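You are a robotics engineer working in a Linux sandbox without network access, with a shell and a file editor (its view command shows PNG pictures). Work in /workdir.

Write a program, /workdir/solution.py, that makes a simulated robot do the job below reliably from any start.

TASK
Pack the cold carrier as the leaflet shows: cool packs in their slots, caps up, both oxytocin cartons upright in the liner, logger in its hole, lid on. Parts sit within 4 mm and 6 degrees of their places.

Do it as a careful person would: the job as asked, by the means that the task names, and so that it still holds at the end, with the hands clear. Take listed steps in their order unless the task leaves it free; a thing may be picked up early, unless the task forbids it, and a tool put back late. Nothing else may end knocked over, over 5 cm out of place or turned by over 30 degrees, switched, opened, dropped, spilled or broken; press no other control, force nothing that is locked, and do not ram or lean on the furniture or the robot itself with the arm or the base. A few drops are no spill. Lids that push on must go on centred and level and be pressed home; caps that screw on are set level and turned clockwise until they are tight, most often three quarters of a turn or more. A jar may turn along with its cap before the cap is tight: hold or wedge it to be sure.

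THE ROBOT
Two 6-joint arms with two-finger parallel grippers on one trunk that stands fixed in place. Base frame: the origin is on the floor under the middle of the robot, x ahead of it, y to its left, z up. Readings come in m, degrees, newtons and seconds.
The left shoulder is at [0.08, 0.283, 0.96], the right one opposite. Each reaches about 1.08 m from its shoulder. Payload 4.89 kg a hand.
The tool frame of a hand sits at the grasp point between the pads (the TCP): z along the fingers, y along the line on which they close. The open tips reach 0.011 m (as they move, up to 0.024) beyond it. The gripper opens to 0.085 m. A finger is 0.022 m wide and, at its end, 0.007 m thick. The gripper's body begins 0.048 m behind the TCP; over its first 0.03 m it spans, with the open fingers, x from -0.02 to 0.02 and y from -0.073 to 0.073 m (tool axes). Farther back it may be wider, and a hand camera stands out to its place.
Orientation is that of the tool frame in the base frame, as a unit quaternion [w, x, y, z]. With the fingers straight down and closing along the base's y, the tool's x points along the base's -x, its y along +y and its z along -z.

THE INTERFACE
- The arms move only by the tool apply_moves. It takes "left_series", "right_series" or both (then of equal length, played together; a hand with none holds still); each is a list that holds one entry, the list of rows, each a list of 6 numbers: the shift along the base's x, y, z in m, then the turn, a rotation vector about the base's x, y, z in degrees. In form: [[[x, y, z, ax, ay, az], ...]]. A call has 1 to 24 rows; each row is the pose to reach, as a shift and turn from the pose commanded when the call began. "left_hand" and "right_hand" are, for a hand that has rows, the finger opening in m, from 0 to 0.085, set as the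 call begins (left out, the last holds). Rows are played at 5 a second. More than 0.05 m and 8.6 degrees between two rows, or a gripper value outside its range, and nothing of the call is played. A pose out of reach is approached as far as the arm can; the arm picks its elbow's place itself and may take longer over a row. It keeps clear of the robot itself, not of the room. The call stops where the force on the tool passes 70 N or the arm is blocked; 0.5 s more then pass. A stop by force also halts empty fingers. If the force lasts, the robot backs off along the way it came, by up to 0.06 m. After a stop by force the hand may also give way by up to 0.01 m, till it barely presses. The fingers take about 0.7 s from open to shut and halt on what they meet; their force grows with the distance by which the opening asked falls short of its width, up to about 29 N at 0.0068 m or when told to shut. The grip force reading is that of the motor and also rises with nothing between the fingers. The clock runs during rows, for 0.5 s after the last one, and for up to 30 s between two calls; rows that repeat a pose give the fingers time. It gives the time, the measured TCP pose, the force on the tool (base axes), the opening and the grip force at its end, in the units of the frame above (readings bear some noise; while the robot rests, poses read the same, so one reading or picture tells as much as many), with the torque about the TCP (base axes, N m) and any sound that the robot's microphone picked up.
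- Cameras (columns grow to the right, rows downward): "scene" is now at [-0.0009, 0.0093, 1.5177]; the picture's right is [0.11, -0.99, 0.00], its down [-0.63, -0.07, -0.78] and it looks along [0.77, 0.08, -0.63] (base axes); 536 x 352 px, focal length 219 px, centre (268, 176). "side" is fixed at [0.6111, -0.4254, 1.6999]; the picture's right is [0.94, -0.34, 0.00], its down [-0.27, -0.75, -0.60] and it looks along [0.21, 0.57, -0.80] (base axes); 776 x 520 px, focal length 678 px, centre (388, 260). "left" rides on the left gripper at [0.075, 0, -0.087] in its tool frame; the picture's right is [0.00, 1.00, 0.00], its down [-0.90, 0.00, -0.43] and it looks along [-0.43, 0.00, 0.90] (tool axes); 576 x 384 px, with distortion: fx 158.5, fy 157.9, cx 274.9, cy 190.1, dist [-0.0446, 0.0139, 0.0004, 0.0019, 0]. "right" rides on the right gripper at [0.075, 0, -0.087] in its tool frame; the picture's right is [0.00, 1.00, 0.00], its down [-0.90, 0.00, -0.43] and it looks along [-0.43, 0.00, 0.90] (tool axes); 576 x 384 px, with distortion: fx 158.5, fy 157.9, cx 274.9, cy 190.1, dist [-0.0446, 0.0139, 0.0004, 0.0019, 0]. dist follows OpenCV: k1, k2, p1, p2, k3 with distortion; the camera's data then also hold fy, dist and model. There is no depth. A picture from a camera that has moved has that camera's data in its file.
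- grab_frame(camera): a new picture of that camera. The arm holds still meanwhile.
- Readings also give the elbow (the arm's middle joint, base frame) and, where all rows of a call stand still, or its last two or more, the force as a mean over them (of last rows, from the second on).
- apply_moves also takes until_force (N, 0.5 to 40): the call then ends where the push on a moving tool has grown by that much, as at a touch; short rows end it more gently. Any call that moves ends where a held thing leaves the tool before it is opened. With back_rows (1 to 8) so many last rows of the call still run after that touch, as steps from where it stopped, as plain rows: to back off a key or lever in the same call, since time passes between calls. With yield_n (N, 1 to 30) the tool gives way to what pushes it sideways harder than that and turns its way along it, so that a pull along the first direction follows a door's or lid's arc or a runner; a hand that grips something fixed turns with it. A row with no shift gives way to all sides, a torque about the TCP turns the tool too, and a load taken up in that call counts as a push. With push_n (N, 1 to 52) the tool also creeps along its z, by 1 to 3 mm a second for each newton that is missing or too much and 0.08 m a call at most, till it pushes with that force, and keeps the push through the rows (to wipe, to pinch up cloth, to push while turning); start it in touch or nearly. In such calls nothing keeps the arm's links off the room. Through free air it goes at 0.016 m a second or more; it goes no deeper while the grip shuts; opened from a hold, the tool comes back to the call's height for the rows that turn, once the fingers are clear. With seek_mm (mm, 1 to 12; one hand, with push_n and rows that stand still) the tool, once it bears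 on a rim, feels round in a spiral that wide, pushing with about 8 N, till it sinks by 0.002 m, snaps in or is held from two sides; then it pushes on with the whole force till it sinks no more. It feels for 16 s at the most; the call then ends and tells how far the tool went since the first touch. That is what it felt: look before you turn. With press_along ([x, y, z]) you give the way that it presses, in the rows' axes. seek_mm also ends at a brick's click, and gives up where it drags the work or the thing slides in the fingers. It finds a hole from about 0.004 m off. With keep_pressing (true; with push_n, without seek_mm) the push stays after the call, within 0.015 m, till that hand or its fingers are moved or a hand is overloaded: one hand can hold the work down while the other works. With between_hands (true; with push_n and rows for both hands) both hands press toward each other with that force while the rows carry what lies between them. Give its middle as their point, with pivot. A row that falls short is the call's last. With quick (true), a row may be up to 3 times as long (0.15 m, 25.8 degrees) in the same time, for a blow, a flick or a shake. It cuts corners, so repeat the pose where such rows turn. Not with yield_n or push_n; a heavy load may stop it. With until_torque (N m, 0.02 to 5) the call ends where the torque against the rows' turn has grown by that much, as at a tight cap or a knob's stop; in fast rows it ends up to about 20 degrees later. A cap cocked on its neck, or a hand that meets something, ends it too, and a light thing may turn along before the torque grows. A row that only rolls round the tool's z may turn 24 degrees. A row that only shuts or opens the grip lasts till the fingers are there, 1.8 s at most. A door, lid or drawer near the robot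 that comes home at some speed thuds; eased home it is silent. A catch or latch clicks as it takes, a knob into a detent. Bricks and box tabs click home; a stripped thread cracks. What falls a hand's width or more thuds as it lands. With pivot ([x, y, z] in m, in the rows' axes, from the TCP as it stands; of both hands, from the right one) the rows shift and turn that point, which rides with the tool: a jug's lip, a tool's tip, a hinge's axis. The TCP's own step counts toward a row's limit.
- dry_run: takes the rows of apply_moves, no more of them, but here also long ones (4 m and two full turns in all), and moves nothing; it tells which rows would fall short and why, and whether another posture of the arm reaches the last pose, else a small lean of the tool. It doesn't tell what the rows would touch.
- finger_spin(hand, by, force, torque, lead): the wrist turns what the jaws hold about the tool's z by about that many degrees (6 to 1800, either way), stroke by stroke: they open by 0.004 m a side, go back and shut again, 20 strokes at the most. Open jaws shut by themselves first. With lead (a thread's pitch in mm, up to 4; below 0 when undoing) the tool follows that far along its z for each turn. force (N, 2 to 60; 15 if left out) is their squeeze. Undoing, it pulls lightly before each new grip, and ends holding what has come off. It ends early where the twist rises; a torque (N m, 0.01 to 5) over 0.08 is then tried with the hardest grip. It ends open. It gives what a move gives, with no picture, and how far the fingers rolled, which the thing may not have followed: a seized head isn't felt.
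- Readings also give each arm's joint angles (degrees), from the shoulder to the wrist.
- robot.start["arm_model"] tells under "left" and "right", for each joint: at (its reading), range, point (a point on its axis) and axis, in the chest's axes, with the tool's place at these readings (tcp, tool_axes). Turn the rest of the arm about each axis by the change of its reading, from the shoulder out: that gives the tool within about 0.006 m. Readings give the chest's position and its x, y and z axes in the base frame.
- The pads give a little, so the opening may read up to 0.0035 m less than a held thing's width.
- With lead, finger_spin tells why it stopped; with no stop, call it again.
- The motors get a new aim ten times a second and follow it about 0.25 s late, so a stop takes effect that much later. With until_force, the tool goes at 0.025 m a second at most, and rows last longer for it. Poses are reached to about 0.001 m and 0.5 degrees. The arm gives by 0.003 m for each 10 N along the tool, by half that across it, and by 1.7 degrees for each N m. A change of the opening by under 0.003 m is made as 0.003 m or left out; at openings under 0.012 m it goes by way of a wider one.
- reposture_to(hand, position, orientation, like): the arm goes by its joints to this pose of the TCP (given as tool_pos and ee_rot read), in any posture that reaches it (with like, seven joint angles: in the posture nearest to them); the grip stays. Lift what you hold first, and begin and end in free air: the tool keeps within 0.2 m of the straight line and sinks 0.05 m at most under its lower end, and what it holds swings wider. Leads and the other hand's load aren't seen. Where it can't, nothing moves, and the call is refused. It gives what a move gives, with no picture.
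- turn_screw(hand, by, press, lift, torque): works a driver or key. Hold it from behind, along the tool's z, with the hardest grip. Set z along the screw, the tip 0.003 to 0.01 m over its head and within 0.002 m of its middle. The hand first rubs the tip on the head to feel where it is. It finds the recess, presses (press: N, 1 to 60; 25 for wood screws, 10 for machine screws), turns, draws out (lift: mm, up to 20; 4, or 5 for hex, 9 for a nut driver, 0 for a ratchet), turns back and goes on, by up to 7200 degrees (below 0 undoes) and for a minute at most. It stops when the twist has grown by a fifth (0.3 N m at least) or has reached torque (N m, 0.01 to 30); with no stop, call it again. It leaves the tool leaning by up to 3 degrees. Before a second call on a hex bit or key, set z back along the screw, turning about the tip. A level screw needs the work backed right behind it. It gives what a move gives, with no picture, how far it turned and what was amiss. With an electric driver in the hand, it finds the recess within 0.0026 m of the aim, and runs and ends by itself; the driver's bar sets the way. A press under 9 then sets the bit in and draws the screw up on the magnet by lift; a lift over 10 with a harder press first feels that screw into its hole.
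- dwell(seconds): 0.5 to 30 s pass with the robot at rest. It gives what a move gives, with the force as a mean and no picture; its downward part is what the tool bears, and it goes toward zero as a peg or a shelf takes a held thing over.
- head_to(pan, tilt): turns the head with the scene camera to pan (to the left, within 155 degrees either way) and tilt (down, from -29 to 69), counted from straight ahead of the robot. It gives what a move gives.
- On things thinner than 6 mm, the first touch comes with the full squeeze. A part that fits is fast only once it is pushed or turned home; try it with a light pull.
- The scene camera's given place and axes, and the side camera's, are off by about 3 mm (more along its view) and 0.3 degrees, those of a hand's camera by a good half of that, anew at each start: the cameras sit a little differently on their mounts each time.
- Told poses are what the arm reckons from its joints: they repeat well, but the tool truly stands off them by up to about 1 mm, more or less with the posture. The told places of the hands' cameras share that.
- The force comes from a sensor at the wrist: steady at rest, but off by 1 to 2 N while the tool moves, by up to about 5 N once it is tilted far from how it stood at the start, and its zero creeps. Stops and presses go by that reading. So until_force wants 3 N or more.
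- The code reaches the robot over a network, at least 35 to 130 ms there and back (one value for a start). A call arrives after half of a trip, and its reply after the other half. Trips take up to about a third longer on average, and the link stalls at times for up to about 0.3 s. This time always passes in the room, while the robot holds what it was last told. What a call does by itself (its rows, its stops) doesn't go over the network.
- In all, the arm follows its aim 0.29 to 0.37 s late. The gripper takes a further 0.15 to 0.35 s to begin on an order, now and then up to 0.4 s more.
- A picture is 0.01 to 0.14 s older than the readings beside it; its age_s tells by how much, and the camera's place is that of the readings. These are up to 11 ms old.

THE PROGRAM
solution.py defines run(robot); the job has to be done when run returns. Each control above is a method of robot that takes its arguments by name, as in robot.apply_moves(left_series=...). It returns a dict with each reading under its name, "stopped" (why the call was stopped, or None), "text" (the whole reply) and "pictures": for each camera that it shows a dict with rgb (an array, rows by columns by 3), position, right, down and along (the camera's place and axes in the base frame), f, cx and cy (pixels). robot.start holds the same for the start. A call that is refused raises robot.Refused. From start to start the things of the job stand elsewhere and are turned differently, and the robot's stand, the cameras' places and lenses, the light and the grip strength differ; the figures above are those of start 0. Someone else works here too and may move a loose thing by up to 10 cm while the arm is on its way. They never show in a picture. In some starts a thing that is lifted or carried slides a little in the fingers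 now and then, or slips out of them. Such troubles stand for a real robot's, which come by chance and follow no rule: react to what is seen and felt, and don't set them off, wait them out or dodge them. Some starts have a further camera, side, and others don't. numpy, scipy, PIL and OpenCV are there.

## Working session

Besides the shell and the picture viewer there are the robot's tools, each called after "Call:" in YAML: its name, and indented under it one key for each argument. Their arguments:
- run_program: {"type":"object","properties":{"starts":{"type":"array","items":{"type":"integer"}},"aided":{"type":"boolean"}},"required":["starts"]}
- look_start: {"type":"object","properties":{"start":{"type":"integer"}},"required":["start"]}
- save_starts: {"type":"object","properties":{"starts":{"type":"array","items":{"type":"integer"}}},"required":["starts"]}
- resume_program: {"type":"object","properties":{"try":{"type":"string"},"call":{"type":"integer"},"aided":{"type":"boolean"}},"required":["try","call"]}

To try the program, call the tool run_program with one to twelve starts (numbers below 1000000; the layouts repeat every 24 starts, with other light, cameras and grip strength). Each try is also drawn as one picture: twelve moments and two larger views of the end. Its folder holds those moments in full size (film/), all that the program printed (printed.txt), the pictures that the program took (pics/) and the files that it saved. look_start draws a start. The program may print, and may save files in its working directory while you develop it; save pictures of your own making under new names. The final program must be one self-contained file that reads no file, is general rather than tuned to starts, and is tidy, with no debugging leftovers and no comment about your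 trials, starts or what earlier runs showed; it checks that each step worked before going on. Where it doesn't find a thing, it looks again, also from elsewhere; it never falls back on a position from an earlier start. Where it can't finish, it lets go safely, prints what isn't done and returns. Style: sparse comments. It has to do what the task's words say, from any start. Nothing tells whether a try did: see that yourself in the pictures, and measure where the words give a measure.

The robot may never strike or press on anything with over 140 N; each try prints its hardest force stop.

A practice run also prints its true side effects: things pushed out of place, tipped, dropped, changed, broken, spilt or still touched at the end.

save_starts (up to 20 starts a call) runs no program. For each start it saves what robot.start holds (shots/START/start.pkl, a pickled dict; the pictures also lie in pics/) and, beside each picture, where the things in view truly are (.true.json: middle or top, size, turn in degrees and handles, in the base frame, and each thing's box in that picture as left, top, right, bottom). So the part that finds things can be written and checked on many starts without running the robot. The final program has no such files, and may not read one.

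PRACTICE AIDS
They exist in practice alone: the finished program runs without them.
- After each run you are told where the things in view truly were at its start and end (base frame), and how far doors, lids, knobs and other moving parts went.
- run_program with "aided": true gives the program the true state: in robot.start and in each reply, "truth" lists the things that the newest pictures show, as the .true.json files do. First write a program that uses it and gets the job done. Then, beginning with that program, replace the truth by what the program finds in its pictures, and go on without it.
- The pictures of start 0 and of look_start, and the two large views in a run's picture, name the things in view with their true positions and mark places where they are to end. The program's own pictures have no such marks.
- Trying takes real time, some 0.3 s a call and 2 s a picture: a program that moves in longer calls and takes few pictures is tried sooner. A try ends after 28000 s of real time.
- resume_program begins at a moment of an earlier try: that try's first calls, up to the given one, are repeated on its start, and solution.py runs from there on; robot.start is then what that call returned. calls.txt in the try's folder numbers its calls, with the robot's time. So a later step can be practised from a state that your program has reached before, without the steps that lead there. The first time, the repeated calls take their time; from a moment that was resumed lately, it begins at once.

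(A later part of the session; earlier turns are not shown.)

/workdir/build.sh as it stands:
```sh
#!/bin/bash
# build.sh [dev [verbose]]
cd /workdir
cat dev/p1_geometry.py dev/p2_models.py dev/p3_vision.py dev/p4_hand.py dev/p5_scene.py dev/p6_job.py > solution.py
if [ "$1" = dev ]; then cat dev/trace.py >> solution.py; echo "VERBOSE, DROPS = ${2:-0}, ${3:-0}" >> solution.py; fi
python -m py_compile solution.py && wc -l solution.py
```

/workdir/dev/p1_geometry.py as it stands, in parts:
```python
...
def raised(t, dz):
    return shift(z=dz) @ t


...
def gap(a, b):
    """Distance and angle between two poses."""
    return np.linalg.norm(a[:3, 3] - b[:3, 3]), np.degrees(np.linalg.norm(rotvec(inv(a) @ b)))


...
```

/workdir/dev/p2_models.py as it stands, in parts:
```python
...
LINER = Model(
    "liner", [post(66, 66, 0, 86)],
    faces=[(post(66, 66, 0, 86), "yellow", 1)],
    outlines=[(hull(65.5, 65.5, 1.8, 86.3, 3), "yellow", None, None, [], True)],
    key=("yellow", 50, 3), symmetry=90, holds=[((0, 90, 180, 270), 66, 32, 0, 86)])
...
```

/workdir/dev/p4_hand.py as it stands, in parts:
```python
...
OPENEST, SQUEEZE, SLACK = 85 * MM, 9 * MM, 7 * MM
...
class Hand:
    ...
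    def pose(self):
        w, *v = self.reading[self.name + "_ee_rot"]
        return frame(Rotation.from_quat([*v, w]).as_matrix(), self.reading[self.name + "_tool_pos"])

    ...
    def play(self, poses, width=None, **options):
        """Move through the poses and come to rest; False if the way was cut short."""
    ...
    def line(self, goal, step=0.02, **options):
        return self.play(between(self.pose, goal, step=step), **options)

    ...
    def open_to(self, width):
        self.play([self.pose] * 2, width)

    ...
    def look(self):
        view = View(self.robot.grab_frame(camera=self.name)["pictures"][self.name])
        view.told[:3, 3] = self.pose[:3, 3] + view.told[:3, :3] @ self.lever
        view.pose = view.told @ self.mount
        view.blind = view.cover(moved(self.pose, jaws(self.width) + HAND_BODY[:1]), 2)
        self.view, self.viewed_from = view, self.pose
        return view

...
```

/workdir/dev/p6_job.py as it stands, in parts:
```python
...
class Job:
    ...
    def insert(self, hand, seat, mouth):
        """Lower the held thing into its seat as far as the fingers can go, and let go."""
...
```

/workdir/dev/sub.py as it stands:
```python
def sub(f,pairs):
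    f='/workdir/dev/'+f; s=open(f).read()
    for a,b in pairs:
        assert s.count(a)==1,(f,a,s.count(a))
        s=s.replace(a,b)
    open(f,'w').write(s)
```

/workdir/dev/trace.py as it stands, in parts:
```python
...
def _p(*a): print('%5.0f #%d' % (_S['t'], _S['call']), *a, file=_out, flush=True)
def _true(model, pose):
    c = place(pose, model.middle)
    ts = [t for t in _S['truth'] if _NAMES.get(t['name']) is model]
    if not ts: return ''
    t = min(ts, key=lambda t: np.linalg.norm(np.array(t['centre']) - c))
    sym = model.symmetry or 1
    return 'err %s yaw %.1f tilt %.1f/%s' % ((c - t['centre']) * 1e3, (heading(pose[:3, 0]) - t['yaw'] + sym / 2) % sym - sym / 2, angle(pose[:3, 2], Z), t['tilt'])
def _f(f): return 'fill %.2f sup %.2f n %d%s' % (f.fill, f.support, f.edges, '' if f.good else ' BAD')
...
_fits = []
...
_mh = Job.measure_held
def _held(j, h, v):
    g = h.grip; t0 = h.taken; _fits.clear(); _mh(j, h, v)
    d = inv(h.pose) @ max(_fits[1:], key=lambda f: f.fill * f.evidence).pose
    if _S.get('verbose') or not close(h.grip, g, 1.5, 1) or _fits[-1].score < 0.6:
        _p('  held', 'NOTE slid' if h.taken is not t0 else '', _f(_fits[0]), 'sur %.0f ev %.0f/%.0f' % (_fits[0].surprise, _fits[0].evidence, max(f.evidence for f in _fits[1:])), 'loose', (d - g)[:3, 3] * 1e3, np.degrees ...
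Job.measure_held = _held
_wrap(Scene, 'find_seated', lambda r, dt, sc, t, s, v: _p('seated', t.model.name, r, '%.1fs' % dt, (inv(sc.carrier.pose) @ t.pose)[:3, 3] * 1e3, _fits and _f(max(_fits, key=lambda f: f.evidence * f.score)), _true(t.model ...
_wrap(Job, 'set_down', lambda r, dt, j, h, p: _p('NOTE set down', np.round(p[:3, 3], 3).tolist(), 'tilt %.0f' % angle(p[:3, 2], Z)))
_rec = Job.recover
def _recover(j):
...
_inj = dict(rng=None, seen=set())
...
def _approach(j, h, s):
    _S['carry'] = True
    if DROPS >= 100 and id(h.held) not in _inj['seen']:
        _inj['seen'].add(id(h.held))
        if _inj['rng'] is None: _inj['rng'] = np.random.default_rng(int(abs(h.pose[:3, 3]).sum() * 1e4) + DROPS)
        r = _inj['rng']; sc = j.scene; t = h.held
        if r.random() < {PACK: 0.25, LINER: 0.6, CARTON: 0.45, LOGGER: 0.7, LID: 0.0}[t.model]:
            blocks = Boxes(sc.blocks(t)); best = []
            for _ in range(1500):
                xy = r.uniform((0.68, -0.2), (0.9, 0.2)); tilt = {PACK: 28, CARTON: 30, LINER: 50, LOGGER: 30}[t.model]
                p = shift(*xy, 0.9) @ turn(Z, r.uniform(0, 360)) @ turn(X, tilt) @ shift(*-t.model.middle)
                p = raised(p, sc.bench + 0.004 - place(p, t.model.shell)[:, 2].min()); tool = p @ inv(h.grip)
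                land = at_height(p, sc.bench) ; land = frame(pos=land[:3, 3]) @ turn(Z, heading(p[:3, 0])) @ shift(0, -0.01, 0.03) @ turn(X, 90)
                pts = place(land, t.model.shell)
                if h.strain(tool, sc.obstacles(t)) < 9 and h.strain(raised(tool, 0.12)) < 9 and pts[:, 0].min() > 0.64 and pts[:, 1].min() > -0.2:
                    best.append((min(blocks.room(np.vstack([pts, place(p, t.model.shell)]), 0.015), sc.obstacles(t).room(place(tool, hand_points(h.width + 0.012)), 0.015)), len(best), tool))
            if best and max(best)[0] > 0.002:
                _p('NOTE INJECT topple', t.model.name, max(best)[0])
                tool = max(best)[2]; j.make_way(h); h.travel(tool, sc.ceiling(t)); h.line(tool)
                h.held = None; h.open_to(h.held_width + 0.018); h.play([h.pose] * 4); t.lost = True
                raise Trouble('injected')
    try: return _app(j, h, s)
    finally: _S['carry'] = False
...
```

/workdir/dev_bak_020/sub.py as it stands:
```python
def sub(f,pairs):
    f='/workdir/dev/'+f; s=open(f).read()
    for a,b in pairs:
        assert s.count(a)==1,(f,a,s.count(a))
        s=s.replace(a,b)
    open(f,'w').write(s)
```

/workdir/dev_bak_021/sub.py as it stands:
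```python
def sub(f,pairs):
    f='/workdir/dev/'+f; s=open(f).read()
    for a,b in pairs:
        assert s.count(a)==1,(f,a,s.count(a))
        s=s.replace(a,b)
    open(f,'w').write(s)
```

```bash
cd /workdir && python - <<'E'
import sys; sys.path.insert(0,'/workdir/dev')
from sub import sub
sub('trace.py',[("""    g = h.grip; t0 = h.taken; _fits.clear(); _mh(j, h, v)
""","""    g = h.grip; t0 = h.taken; _fits.clear()
    if DROPS >= 200 and abs(h.held.pose[2, 2]) < 0.5 and h.held.model is not LINER and ('sw', id(h.held)) not in _inj['seen']:
        _inj['seen'].add(('sw', id(h.held))); t = h.held; h.held = None; _p('NOTE INJECT swing')
        h.line(raised(h.pose, 0.02)); h.open_to(h.held_width - 0.0008); h.play([h.pose] * 4); h.open_to(h.held_width - SQUEEZE); h.held = t; h.play([h.pose]); v = h.look()
    try: _mh(j, h, v)
    except Trouble:
        _p('  held NOTE swung %.0f' % gap(g, h.grip)[1], _f(_fits[0]), _true(h.held.model, h.held.pose)); raise
""")])
E
sed -i "s/{PACK: 0.25, LINER: 0.6, CARTON: 0.45, LOGGER: 0.7, LID: 0.0}/{PACK: 0.2, LINER: 0.15, CARTON: 0.7, LOGGER: 0.5, LID: 0.0}/" dev/trace.py; ./build.sh dev 1 201
```

```text
1809 solution.py
```

Call:
run_program:
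  starts: [62,63,64,65,66,67]
  aided: true

```text
start 62: the program ran to its end; ended at 871 s after 392 calls; force stops 0; side effects: none; picture: runs/027_start62/film.png
truly, at the start (base frame, m): cold carrier middle [0.75, 0.054, 0.897], turned -79.0 degrees; cool pack middle [0.792, 0.236, 0.907], turned -83.0 degrees; cool pack middle [0.843, 0.242, 0.907], turned -83.0 degrees; cool pack middle [0.895, 0.248, 0.907], turned -83.0 degrees; cool pack middle [0.946, 0.255, 0.907], turned -83.0 degrees; liner cup middle [0.71, -0.095, 0.893], turned -85.0 degrees; purple oxytocin carton middle [0.695, -0.172, 0.9], turned -20.0 degrees; purple oxytocin carton middle [0.787, -0.081, 0.9], turned -98.0 degrees; temperature logger middle [0.881, 0.129, 0.896], turned -94.0 degrees; carrier lid middle [0.93, -0.07, 0.886], turned -90.0 degrees
truly, at the end (base frame, m): cold carrier middle [0.75, 0.054, 0.897], turned -79.0 degrees; cool pack middle [0.704, 0.044, 0.917], turned -79.0 degrees; cool pack middle [0.742, 0.1, 0.917], turned -169.0 degrees; cool pack middle [0.797, 0.063, 0.917], turned -79.0 degrees; cool pack middle [0.76, 0.009, 0.917], turned -169.0 degrees; liner cup middle [0.75, 0.054, 0.907], turned 102.0 degrees; purple oxytocin carton middle [0.735, 0.051, 0.918], turned 102.0 degrees; purple oxytocin carton middle [0.763, 0.058, 0.918], turned 102.0 degrees; temperature logger middle [0.713, -0.003, 0.926], turned -44.0 degrees; carrier lid middle [0.751, 0.054, 0.972], turned -79.0 degrees
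Trying again: injected
Trying again: injected
Trying again: the carton has left the fingers
Trying again: injected
Trying again: the carton has left the fingers
Trying again: injected
Trying again: the logger has left the fingers

start 63: the program ran to its end; ended at 706 s after 318 calls; force stops 0; side effects: none; picture: runs/027_start63/film.png
truly, at the start (base frame, m): cold carrier middle [0.769, 0.044, 0.897], turned -88.0 degrees; cool pack middle [0.722, 0.21, 0.907], turned -92.0 degrees; cool pack middle [0.774, 0.208, 0.907], turned -92.0 degrees; cool pack middle [0.826, 0.206, 0.907], turned -92.0 degrees; cool pack middle [0.878, 0.204, 0.907], turned -92.0 degrees; liner cup middle [0.712, -0.095, 0.893], turned -89.0 degrees; purple oxytocin carton middle [0.712, -0.181, 0.9], turned -10.0 degrees; purple oxytocin carton middle [0.822, -0.109, 0.9], turned -103.0 degrees; temperature logger middle [0.956, 0.138, 0.896], turned -75.0 degrees; carrier lid middle [0.941, -0.08, 0.886], turned -89.0 degrees
truly, at the end (base frame, m): cold carrier middle [0.769, 0.045, 0.897], turned -88.0 degrees; cool pack middle [0.723, 0.044, 0.917], turned -88.0 degrees; cool pack middle [0.769, 0.092, 0.917], turned -178.0 degrees; cool pack middle [0.817, 0.046, 0.917], turned -88.0 degrees; cool pack middle [0.771, -0.002, 0.917], turned -178.0 degrees; liner cup middle [0.769, 0.045, 0.907], turned 2.0 degrees; purple oxytocin carton middle [0.755, 0.045, 0.918], turned -88.0 degrees; purple oxytocin carton middle [0.784, 0.044, 0.918], turned -88.0 degrees; temperature logger middle [0.722, -0.005, 0.926], turned -115.0 degrees; carrier lid middle [0.77, 0.044, 0.972], turned -88.0 degrees
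Trying again: injected
Trying again: injected
Trying again: the carton has left the fingers
Trying again: the left hand didn't get where it should
Trying again: the left hand didn't get where it should

start 64: the program ran to its end; ended at 1151 s after 488 calls; force stops 0; side effects: none; picture: runs/027_start64/film.png
truly, at the start (base frame, m): cold carrier middle [0.76, 0.068, 0.897], turned -93.0 degrees; cool pack middle [0.743, 0.238, 0.907], turned -90.0 degrees; cool pack middle [0.795, 0.238, 0.907], turned -90.0 degrees; cool pack middle [0.847, 0.238, 0.907], turned -90.0 degrees; cool pack middle [0.899, 0.237, 0.907], turned -90.0 degrees; liner cup middle [0.698, -0.089, 0.893], turned -85.0 degrees; purple oxytocin carton middle [0.711, -0.171, 0.9], turned -10.0 degrees; purple oxytocin carton middle [0.799, -0.077, 0.9], turned -68.0 degrees; temperature logger middle [0.925, 0.115, 0.896], turned -94.0 degrees; carrier lid middle [0.93, -0.07, 0.886], turned -90.0 degrees; cool pack stand middle [0.821, 0.238, 0.862], turned -90.0 degrees
truly, at the end (base frame, m): cold carrier middle [0.761, 0.068, 0.897], turned -93.0 degrees; cool pack middle [0.715, 0.071, 0.917], turned -93.0 degrees; cool pack middle [0.764, 0.116, 0.917], turned 177.0 degrees; cool pack middle [0.808, 0.066, 0.917], turned -94.0 degrees; cool pack middle [0.76, 0.022, 0.917], turned 177.0 degrees; liner cup middle [0.761, 0.069, 0.907], turned 177.0 degrees; purple oxytocin carton middle [0.746, 0.069, 0.918], turned -93.0 degrees; purple oxytocin carton middle [0.774, 0.069, 0.918], turned -94.0 degrees; temperature logger middle [0.71, 0.023, 0.926], turned 45.0 degrees; carrier lid middle [0.761, 0.069, 0.972], turned -92.0 degrees
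Trying again: injected
Trying again: injected
Trying again: the carton has left the fingers
Trying again: the fingers met something above the carton
Trying again: the carton has turned in the fingers
Trying again: the carton has turned in the fingers
Trying again: the carton has turned in the fingers
Trying again: injected
Trying again: the carton has left the fingers
Trying again: the carton has turned in the fingers
Trying again: injected
Trying again: the logger has left the fingers
Trying again: the logger can't be gripped

start 65: the program ran to its end; ended at 557 s after 263 calls; force stops 0; side effects: none; picture: runs/027_start65/film.png
truly, at the start (base frame, m): cold carrier middle [0.775, 0.062, 0.897], turned -90.0 degrees; cool pack middle [0.706, 0.203, 0.907], turned -89.0 degrees; cool pack middle [0.758, 0.204, 0.907], turned -89.0 degrees; cool pack middle [0.81, 0.204, 0.907], turned -89.0 degrees; cool pack middle [0.862, 0.205, 0.907], turned -89.0 degrees; liner cup middle [0.728, -0.079, 0.893], turned -99.0 degrees; purple oxytocin carton middle [0.755, -0.177, 0.9], turned -22.0 degrees; purple oxytocin carton middle [0.819, -0.077, 0.9], turned -97.0 degrees; temperature logger middle [0.964, 0.046, 0.896], turned -96.0 degrees; carrier lid middle [0.937, -0.075, 0.886], turned -87.0 degrees; cool pack stand middle [0.784, 0.204, 0.862], turned -89.0 degrees
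truly, at the end (base frame, m): cold carrier middle [0.775, 0.062, 0.897], turned -90.0 degrees; cool pack middle [0.729, 0.062, 0.917], turned -91.0 degrees; cool pack middle [0.775, 0.109, 0.917], turned -180.0 degrees; cool pack middle [0.823, 0.062, 0.917], turned -90.0 degrees; cool pack middle [0.776, 0.014, 0.917], turned -180.0 degrees; liner cup middle [0.775, 0.062, 0.907], turned 180.0 degrees; purple oxytocin carton middle [0.761, 0.062, 0.918], turned -91.0 degrees; purple oxytocin carton middle [0.789, 0.062, 0.918], turned -90.0 degrees; temperature logger middle [0.726, 0.013, 0.926], turned -40.0 degrees; carrier lid middle [0.775, 0.062, 0.972], turned -90.0 degrees
Trying again: injected
Trying again: the carton has left the fingers
Trying again: the carton has turned in the fingers

start 66: the program ran to its end; ended at 1179 s after 464 calls; force stops 0; side effects: none; picture: runs/027_start66/film.png
truly, at the start (base frame, m): cold carrier middle [0.751, 0.044, 0.897], turned -93.0 degrees; cool pack middle [0.7, 0.212, 0.907], turned -88.0 degrees; cool pack middle [0.752, 0.214, 0.907], turned -88.0 degrees; cool pack middle [0.804, 0.215, 0.907], turned -88.0 degrees; cool pack middle [0.856, 0.217, 0.907], turned -88.0 degrees; liner cup middle [0.701, -0.085, 0.893], turned -89.0 degrees; purple oxytocin carton middle [0.77, -0.175, 0.9], turned 6.0 degrees; purple oxytocin carton middle [0.851, -0.133, 0.9], turned -104.0 degrees; temperature logger middle [0.93, 0.176, 0.896], turned -108.0 degrees; carrier lid middle [0.935, 0.004, 0.886], turned -103.0 degrees
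truly, at the end (base frame, m): cold carrier middle [0.75, 0.044, 0.897], turned -93.0 degrees; cool pack middle [0.704, 0.046, 0.917], turned 87.0 degrees; cool pack middle [0.753, 0.09, 0.917], turned 178.0 degrees; cool pack middle [0.749, -0.003, 0.917], turned 177.0 degrees; cool pack middle [0.796, 0.042, 0.917], turned -93.0 degrees; liner cup middle [0.749, 0.043, 0.907], turned -3.0 degrees; purple oxytocin carton middle [0.734, 0.045, 0.918], turned -93.0 degrees; purple oxytocin carton middle [0.765, 0.043, 0.918], turned -93.0 degrees; temperature logger middle [0.699, -0.003, 0.926], turned 151.0 degrees; carrier lid middle [0.749, 0.043, 0.972], turned -93.0 degrees
Trying again: the cool pack has left the fingers
Trying again: the cool pack has left the fingers
Trying again: the cool pack has left the fingers
Trying again: the right hand didn't get where it should
Trying again: injected
Trying again: the liner is held by the wrong end
Trying again: injected
Trying again: the logger has left the fingers
Trying again: the logger can't be gripped
Trying again: the logger can't be gripped
Trying again: the logger has turned in the fingers
Trying again: the logger can't be gripped

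start 67: the program ran to its end; ended at 860 s after 402 calls; force stops 0; side effects: none; picture: runs/027_start67/film.png
truly, at the start (base frame, m): cold carrier middle [0.758, 0.054, 0.897], turned -96.0 degrees; cool pack middle [0.696, 0.223, 0.907], turned -98.0 degrees; cool pack middle [0.747, 0.215, 0.907], turned -98.0 degrees; cool pack middle [0.799, 0.208, 0.907], turned -98.0 degrees; cool pack middle [0.85, 0.201, 0.907], turned -98.0 degrees; liner cup middle [0.715, -0.095, 0.893], turned -95.0 degrees; purple oxytocin carton middle [0.724, -0.161, 0.9], turned -2.0 degrees; purple oxytocin carton middle [0.816, -0.118, 0.9], turned -90.0 degrees; temperature logger middle [0.941, 0.111, 0.896], turned -91.0 degrees; carrier lid middle [0.93, -0.07, 0.886], turned -90.0 degrees
truly, at the end (base frame, m): cold carrier middle [0.758, 0.054, 0.897], turned -97.0 degrees; cool pack middle [0.712, 0.06, 0.917], turned -98.0 degrees; cool pack middle [0.764, 0.101, 0.917], turned 173.0 degrees; cool pack middle [0.753, 0.008, 0.917], turned 174.0 degrees; cool pack middle [0.805, 0.049, 0.917], turned -97.0 degrees; liner cup middle [0.758, 0.054, 0.907], turned -7.0 degrees; purple oxytocin carton middle [0.743, 0.056, 0.918], turned -97.0 degrees; purple oxytocin carton middle [0.772, 0.053, 0.918], turned -98.0 degrees; temperature logger middle [0.705, 0.011, 0.926], turned -55.0 degrees; carrier lid middle [0.758, 0.053, 0.972], turned -96.0 degrees
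Trying again: injected
Trying again: the carton has left the fingers
Trying again: the carton has turned in the fingers
Trying again: the carton has left the fingers
Trying again: the carton has left the fingers
Trying again: the carton doesn't go in
```

```bash
cd /workdir && for s in 63 64 65 66 67; do echo "== $s"; grep -E "NOTE|TROUBLE|STOP|fetched (carton|logger)" runs/027_start$s/trace.txt | grep -v "NOTE slid" | sed 's/stopped in row//; s/the commanded pose.* F/F/; s/array//' | cut -c1-170; done | head -150
```

```text
== 63
  238 #110 NOTE INJECT topple liner 0.011322768235736575
  251 #114 TROUBLE injected
  328 #149 fetched carton ('right', '9s', 'cost 3.0 w 55.9/75 tilt 10', ([-0. , -1.7, 99.7]))
  328 #149 NOTE INJECT topple carton 0.015
  340 #153 TROUBLE injected
  383 #172 NOTE INJECT swing
  387 #174    STOP left  F [-1.0, -0.6, 0.8] w 0.0559 z 1.0333 heard: thud
  392 #177 TROUBLE the carton has left the fingers
  440 #196 fetched carton ('left', '15s', 'cost 9.0 w 55.9/75 tilt 35', ([ -0. , -13.9,  99.4]))
  444 #198 TROUBLE the left hand didn't get where it should
  448 #199    STOP left  5 (left hand): the force on the tool changed by as much as was asked; F [-1.1, -0.6, 0.8] w 0.0559 z 0.9509 
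  502 #221 fetched carton ('left', '18s', 'cost 9.3 w 56.4/75 tilt 35', ([ -0. , -12.9, 106.4]))
  506 #223 TROUBLE the left hand didn't get where it should
  510 #224    STOP left  5 (left hand): the force on the tool changed by as much as was asked; F [-0.5, -0.9, 0.8] w 0.0564 z 0.9767 
  562 #246 fetched carton ('left', '14s', 'cost 8.1 w 27.6/46 tilt 35', ([-17.6,   0. , 102.7]))
  603 #266 fetched carton ('right', '10s', 'cost 3.2 w 55.9/75 tilt 15', ([-0. , -2.5, 99.3]))
  640 #284 fetched logger ('left', '10s', 'cost 3.3 w 17.7/36 tilt 30', ([-6.1,  3.5, 85.8]))
== 64
  239 #109 NOTE INJECT topple liner 0.011333710422680447
  252 #113 TROUBLE injected
  325 #147 fetched carton ('right', '9s', 'cost 3.1 w 56.0/75 tilt 10', ([-0. , -1.7, 99.7]))
  325 #147 NOTE INJECT topple carton 0.015
  340 #152 TROUBLE injected
  382 #170 NOTE INJECT swing
  386 #172    STOP right  F [-1.3, -0.5, -0.4] w 0.056 z 1.0346 heard: thud
  391 #175 TROUBLE the carton has left the fingers
  424 #187    STOP right  7 (right hand): the force on the tool changed by as much as was asked; F [-1.6, -0.6, 0.4] w 0.0747 z 0.8956 
  425 #188 TROUBLE the fingers met something above the carton
  443 #197 fetched carton None
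  486 #206   held NOTE swung 179 fill 0.97 sup 0.86 n 62 err [ 1.1 -1.4 -2.3] yaw -0.0 tilt 92.7/90
  486 #206 TROUBLE the carton has turned in the fingers
  502 #211    STOP left  10 (left hand): the force on the tool changed by as much as was asked; F [-0.5, -0.4, 1.5] w 0.0572 z 0.8852 
  507 #215 NOTE set down [0.711, -0.039, 0.863] tilt 90
  532 #224   held NOTE swung 180 fill 0.92 sup 0.45 n 20 BAD err [ 0.  -0.4 -1. ] yaw -179.6 tilt 90.9/90
  532 #224 TROUBLE the carton has turned in the fingers
  549 #229    STOP right  10 (right hand): the force on the tool changed by as much as was asked; F [-0.1, -0.5, 1.3] w 0.056 z 0.9503 
  554 #233 NOTE set down [0.711, -0.089, 0.849] tilt 0
  568 #240 fetched carton ('right', '9s', 'cost 2.9 w 56.0/75 tilt 10', ([-0. , -1.7, 99.7]))
  570 #242   held NOTE swung 180 fill 0.85 sup 0.22 n 14 BAD err [ 1.6  0.6 -1. ] yaw 0.3 tilt 1.8/0
  570 #242 TROUBLE the carton has turned in the fingers
  582 #246    STOP right  10 (right hand): the force on the tool changed by as much as was asked; F [0.1, 0.2, 0.7] w 0.056 z 0.95 
  587 #250 NOTE set down [0.711, -0.089, 0.849] tilt 0
  600 #257 fetched carton ('right', '9s', 'cost 3.2 w 56.0/75 tilt -10', ([-0. , -1.7, 99.7]))
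  638 #275 fetched carton ('right', '10s', 'cost 3.3 w 56.0/75 tilt 20', ([ 0. ,  1.7, 98.8]))
  638 #275 NOTE INJECT topple carton 0.015
  648 #279 TROUBLE injected
  685 #296 NOTE INJECT swing
  689 #298    STOP right  F [1.3, 0.4, 0.3] w 0.056 z 1.0333 heard: thud
  694 #301 TROUBLE the carton has left the fingers
  731 #317   held NOTE swung 180 fill 0.96 sup 1.00 n 44 err [ 1.   0.6 -1. ] yaw -179.5 tilt 91.2/90
  731 #317 TROUBLE the carton has turned in the fingers
  748 #322    STOP right  11 (right hand): the force on the tool changed by as much as was asked; F [-0.3, -0.3, 1.7] w 0.056 z 0.9503 
  753 #326 NOTE set down [0.781, -0.139, 0.849] tilt 0
  773 #335 fetched carton ('right', '13s', 'cost 4.5 w 27.6/46 tilt 20', ([  4.6,  -0. , 102.6]))
  814 #354 fetched logger ('left', '11s', 'cost 3.2 w 17.9/36 tilt 20', ([-4. , -2.3, 84.6]))
  814 #354 NOTE INJECT topple logger 0.015
  825 #358 TROUBLE injected
  844 #367 fetched logger None
  844 #367 fetched logger None
  869 #375 NOTE INJECT swing
  878 #380 TROUBLE the logger has left the fingers
  890 #387 fetched logger None
  928 #396 fetched logger ('right', '15s', 'cost 4.4 w 17.9/36 tilt -90', ([ -0. , -23. ,  26.7]))
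 1021 #438 fetched logger None
 1021 #438 fetched logger None
 1021 #438 TROUBLE the logger can't be gripped
 1120 #470    STOP right  6 (right hand): the force on the tool changed by as much as was asked; F [-0.4, -0.7, 0.3] w 0.0699 z 1.0079 
== 65
  270 #128 fetched carton ('right', '10s', 'cost 3.1 w 55.9/75 tilt 15', ([-0. , -2.5, 99.3]))
  270 #128 NOTE INJECT topple carton 0.015
  282 #132 TROUBLE injected
  299 #141 fetched carton None
  319 #149 NOTE INJECT swing
  323 #151    STOP right  F [-0.2, 1.1, -0.6] w 0.0564 z 1.0323 heard: thud
  328 #154 TROUBLE the carton has left the fingers
  368 #170   held NOTE swung 180 fill 0.94 sup 0.86 n 31 err [-0.9 -0.1 -3.9] yaw 0.5 tilt 89.7/90
  368 #170 TROUBLE the carton has turned in the fingers
  384 #175    STOP right  10 (right hand): the force on the tool changed by as much as was asked; F [-2.7, 0.2, 0.8] w 0.0559 z 0.9261 
  389 #179 NOTE set down [0.749, -0.14, 0.849] tilt 0
  404 #186 fetched carton ('right', '9s', 'cost 3.3 w 55.9/75 tilt -10', ([-0. , -1.7, 99.7]))
  443 #205 fetched carton ('right', '10s', 'cost 3.3 w 55.9/75 tilt 20', ([ 0. ,  1.7, 98.8]))
  452 #211    STOP right  6 (right hand): the force on the tool changed by as much as was asked; F [-1.3, -0.6, 1.8] w 0.0559 z 1.0664 
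  489 #229 fetched logger ('left', '12s', 'cost 4.7 w 17.9/36 tilt 30', ([-7.9,  4.6, 92.8]))
== 66
  104 #41    STOP left  6 (left hand): the held thing left the tool; F [-0.6, -0.1, -0.1] w 0.0552 z 1.0476 
  104 #42 TROUBLE the cool pack has left the fingers
  137 #56    STOP left  8 (left hand): the held thing left the tool; F [-0.7, -1.0, -0.5] w 0.0552 z 1.0036 
  138 #57 TROUBLE the cool pack has left the fingers
  181 #76 NOTE INJECT swing
  190 #81 TROUBLE the cool pack has left the fingers
  246 #103 TROUBLE the right hand didn't get where it should
  250 #105    STOP right  4 (right hand): the force on the tool changed by as much as was asked; F [1.2, 1.3, 0.0] w 0.064 z 1.0151 
  434 #190 NOTE INJECT topple liner 0.015
  447 #194 TROUBLE injected
  515 #224 TROUBLE the liner is held by the wrong end
  533 #229    STOP left  11 (left hand): the force on the tool changed by as much as was asked; F [-0.1, 0.3, 0.5] w 0.066 z 0.9188 
  538 #233 NOTE set down [0.76, -0.102, 0.883] tilt 90
  599 #260 fetched carton ('right', '10s', 'cost 3.0 w 55.6/75 tilt 5', ([-0. , -0.9, 99.9]))
  630 #277 fetched carton ('right', '8s', 'cost 3.2 w 55.6/75 tilt 15', ([-0. , -2.5, 99.3]))
  666 #295 fetched logger ('left', '10s', 'cost 2.9 w 18.0/36 tilt 20', ([-4.6,  0. , 84.6]))
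  666 #295 NOTE INJECT topple logger 0.015
  677 #299 TROUBLE injected
  695 #308 fetched logger None
  722 #316 NOTE INJECT swing
  726 #318    STOP right  F [0.4, -0.3, 0.6] w 0.0168 z 1.0379 heard: thud
  731 #321 TROUBLE the logger has left the fingers
  744 #328 fetched logger None
  744 #328 fetched logger None
  744 #328 fetched logger None
  744 #328 TROUBLE the logger can't be gripped
  787 #335 fetched logger None
  787 #335 fetched logger None
  787 #335 fetched logger None
  787 #335 TROUBLE the logger can't be gripped
  830 #342 fetched logger None
  877 #350   held NOTE swung 0 fill 0.64 sup 0.00 n 0 BAD err [ 8.6 53.6  8.8] yaw 0.2 tilt 71.9/90
  877 #350 TROUBLE the logger has turned in the fingers
  882 #352   held NOTE swung 0 fill 0.64 sup 0.08 n 1 BAD err [-54.3  -0.5  -9. ] yaw -0.1 tilt 89.8/72
  882 #353   held NOTE swung 0 fill 0.64 sup 0.08 n 1 BAD err [-54.3  -0.5  -9. ] yaw -0.1 tilt 89.8/72
  882 #354   held NOTE swung 0 fill 0.64 sup 0.08 n 1 BAD err [-54.3  -0.5  -9. ] yaw -0.1 tilt 89.8/72
  890 #355    STOP right  9 (right hand): the force on the tool changed by as much as was asked; F [1.1, -0.2, 2.3] w 0.0176 z 0.8851 
  912 #367 fetched logger None
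  912 #367 fetched logger None
  912 #367 fetched logger None
  972 #379    STOP right  11 (right hand): the force on the tool changed by as much as was asked; F [1.1, 0.6, 1.1] w 0.07 z 0.918 
  977 #383 NOTE set down [0.927, -0.002, 0.85] tilt 0
  977 #383 fetched logger None
  977 #383 fetched logger None
  977 #383 fetched logger None
  977 #383 TROUBLE the logger can't be gripped
 1009 #392 fetched logger None
 1033 #400 fetched logger ('right', '12s', 'cost 2.6 w 17.6/36 tilt 90', ([ -0. , -23. ,  26.6]))
== 67
  287 #130 fetched carton ('right', '13s', 'cost 3.0 w 55.7/75 tilt 10', ([-0. , -1.7, 99.7]))
  287 #130 NOTE INJECT topple carton 0.015
  302 #135 TROUBLE injected
  319 #144 fetched carton None
  345 #153 NOTE INJECT swing
  349 #155    STOP left  F [-0.1, 0.2, -0.7] w 0.056 z 1.0323 heard: thud
  354 #158 TROUBLE the carton has left the fingers
  371 #166 fetched carton None
  398 #175 fetched carton ('left', '12s', 'cost 1.1 w 55.7/75 tilt -85', ([ -0. , -13.9,  33.4]))
  440 #192   held NOTE swung 180 fill 0.63 sup 0.78 n 28 err [-0.2 -0.1  0.1] yaw -0.1 tilt 1.2/1
  440 #192 TROUBLE the carton has turned in the fingers
  450 #196    STOP right  3 (right hand): the force on the tool changed by as much as was asked; F [-0.1, 0.2, 1.1] w 0.0272 z 0.9671 
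  455 #200 NOTE set down [0.727, -0.095, 0.85] tilt 0
  471 #207 fetched carton ('right', '9s', 'cost 3.1 w 55.7/75 tilt 10', ([-0. , -1.7, 99.7]))
  507 #226 fetched carton ('right', '8s', 'cost 3.3 w 55.7/75 tilt 15', ([ 0. ,  2.4, 99.3]))
  507 #226 NOTE INJECT topple carton 0.015
```

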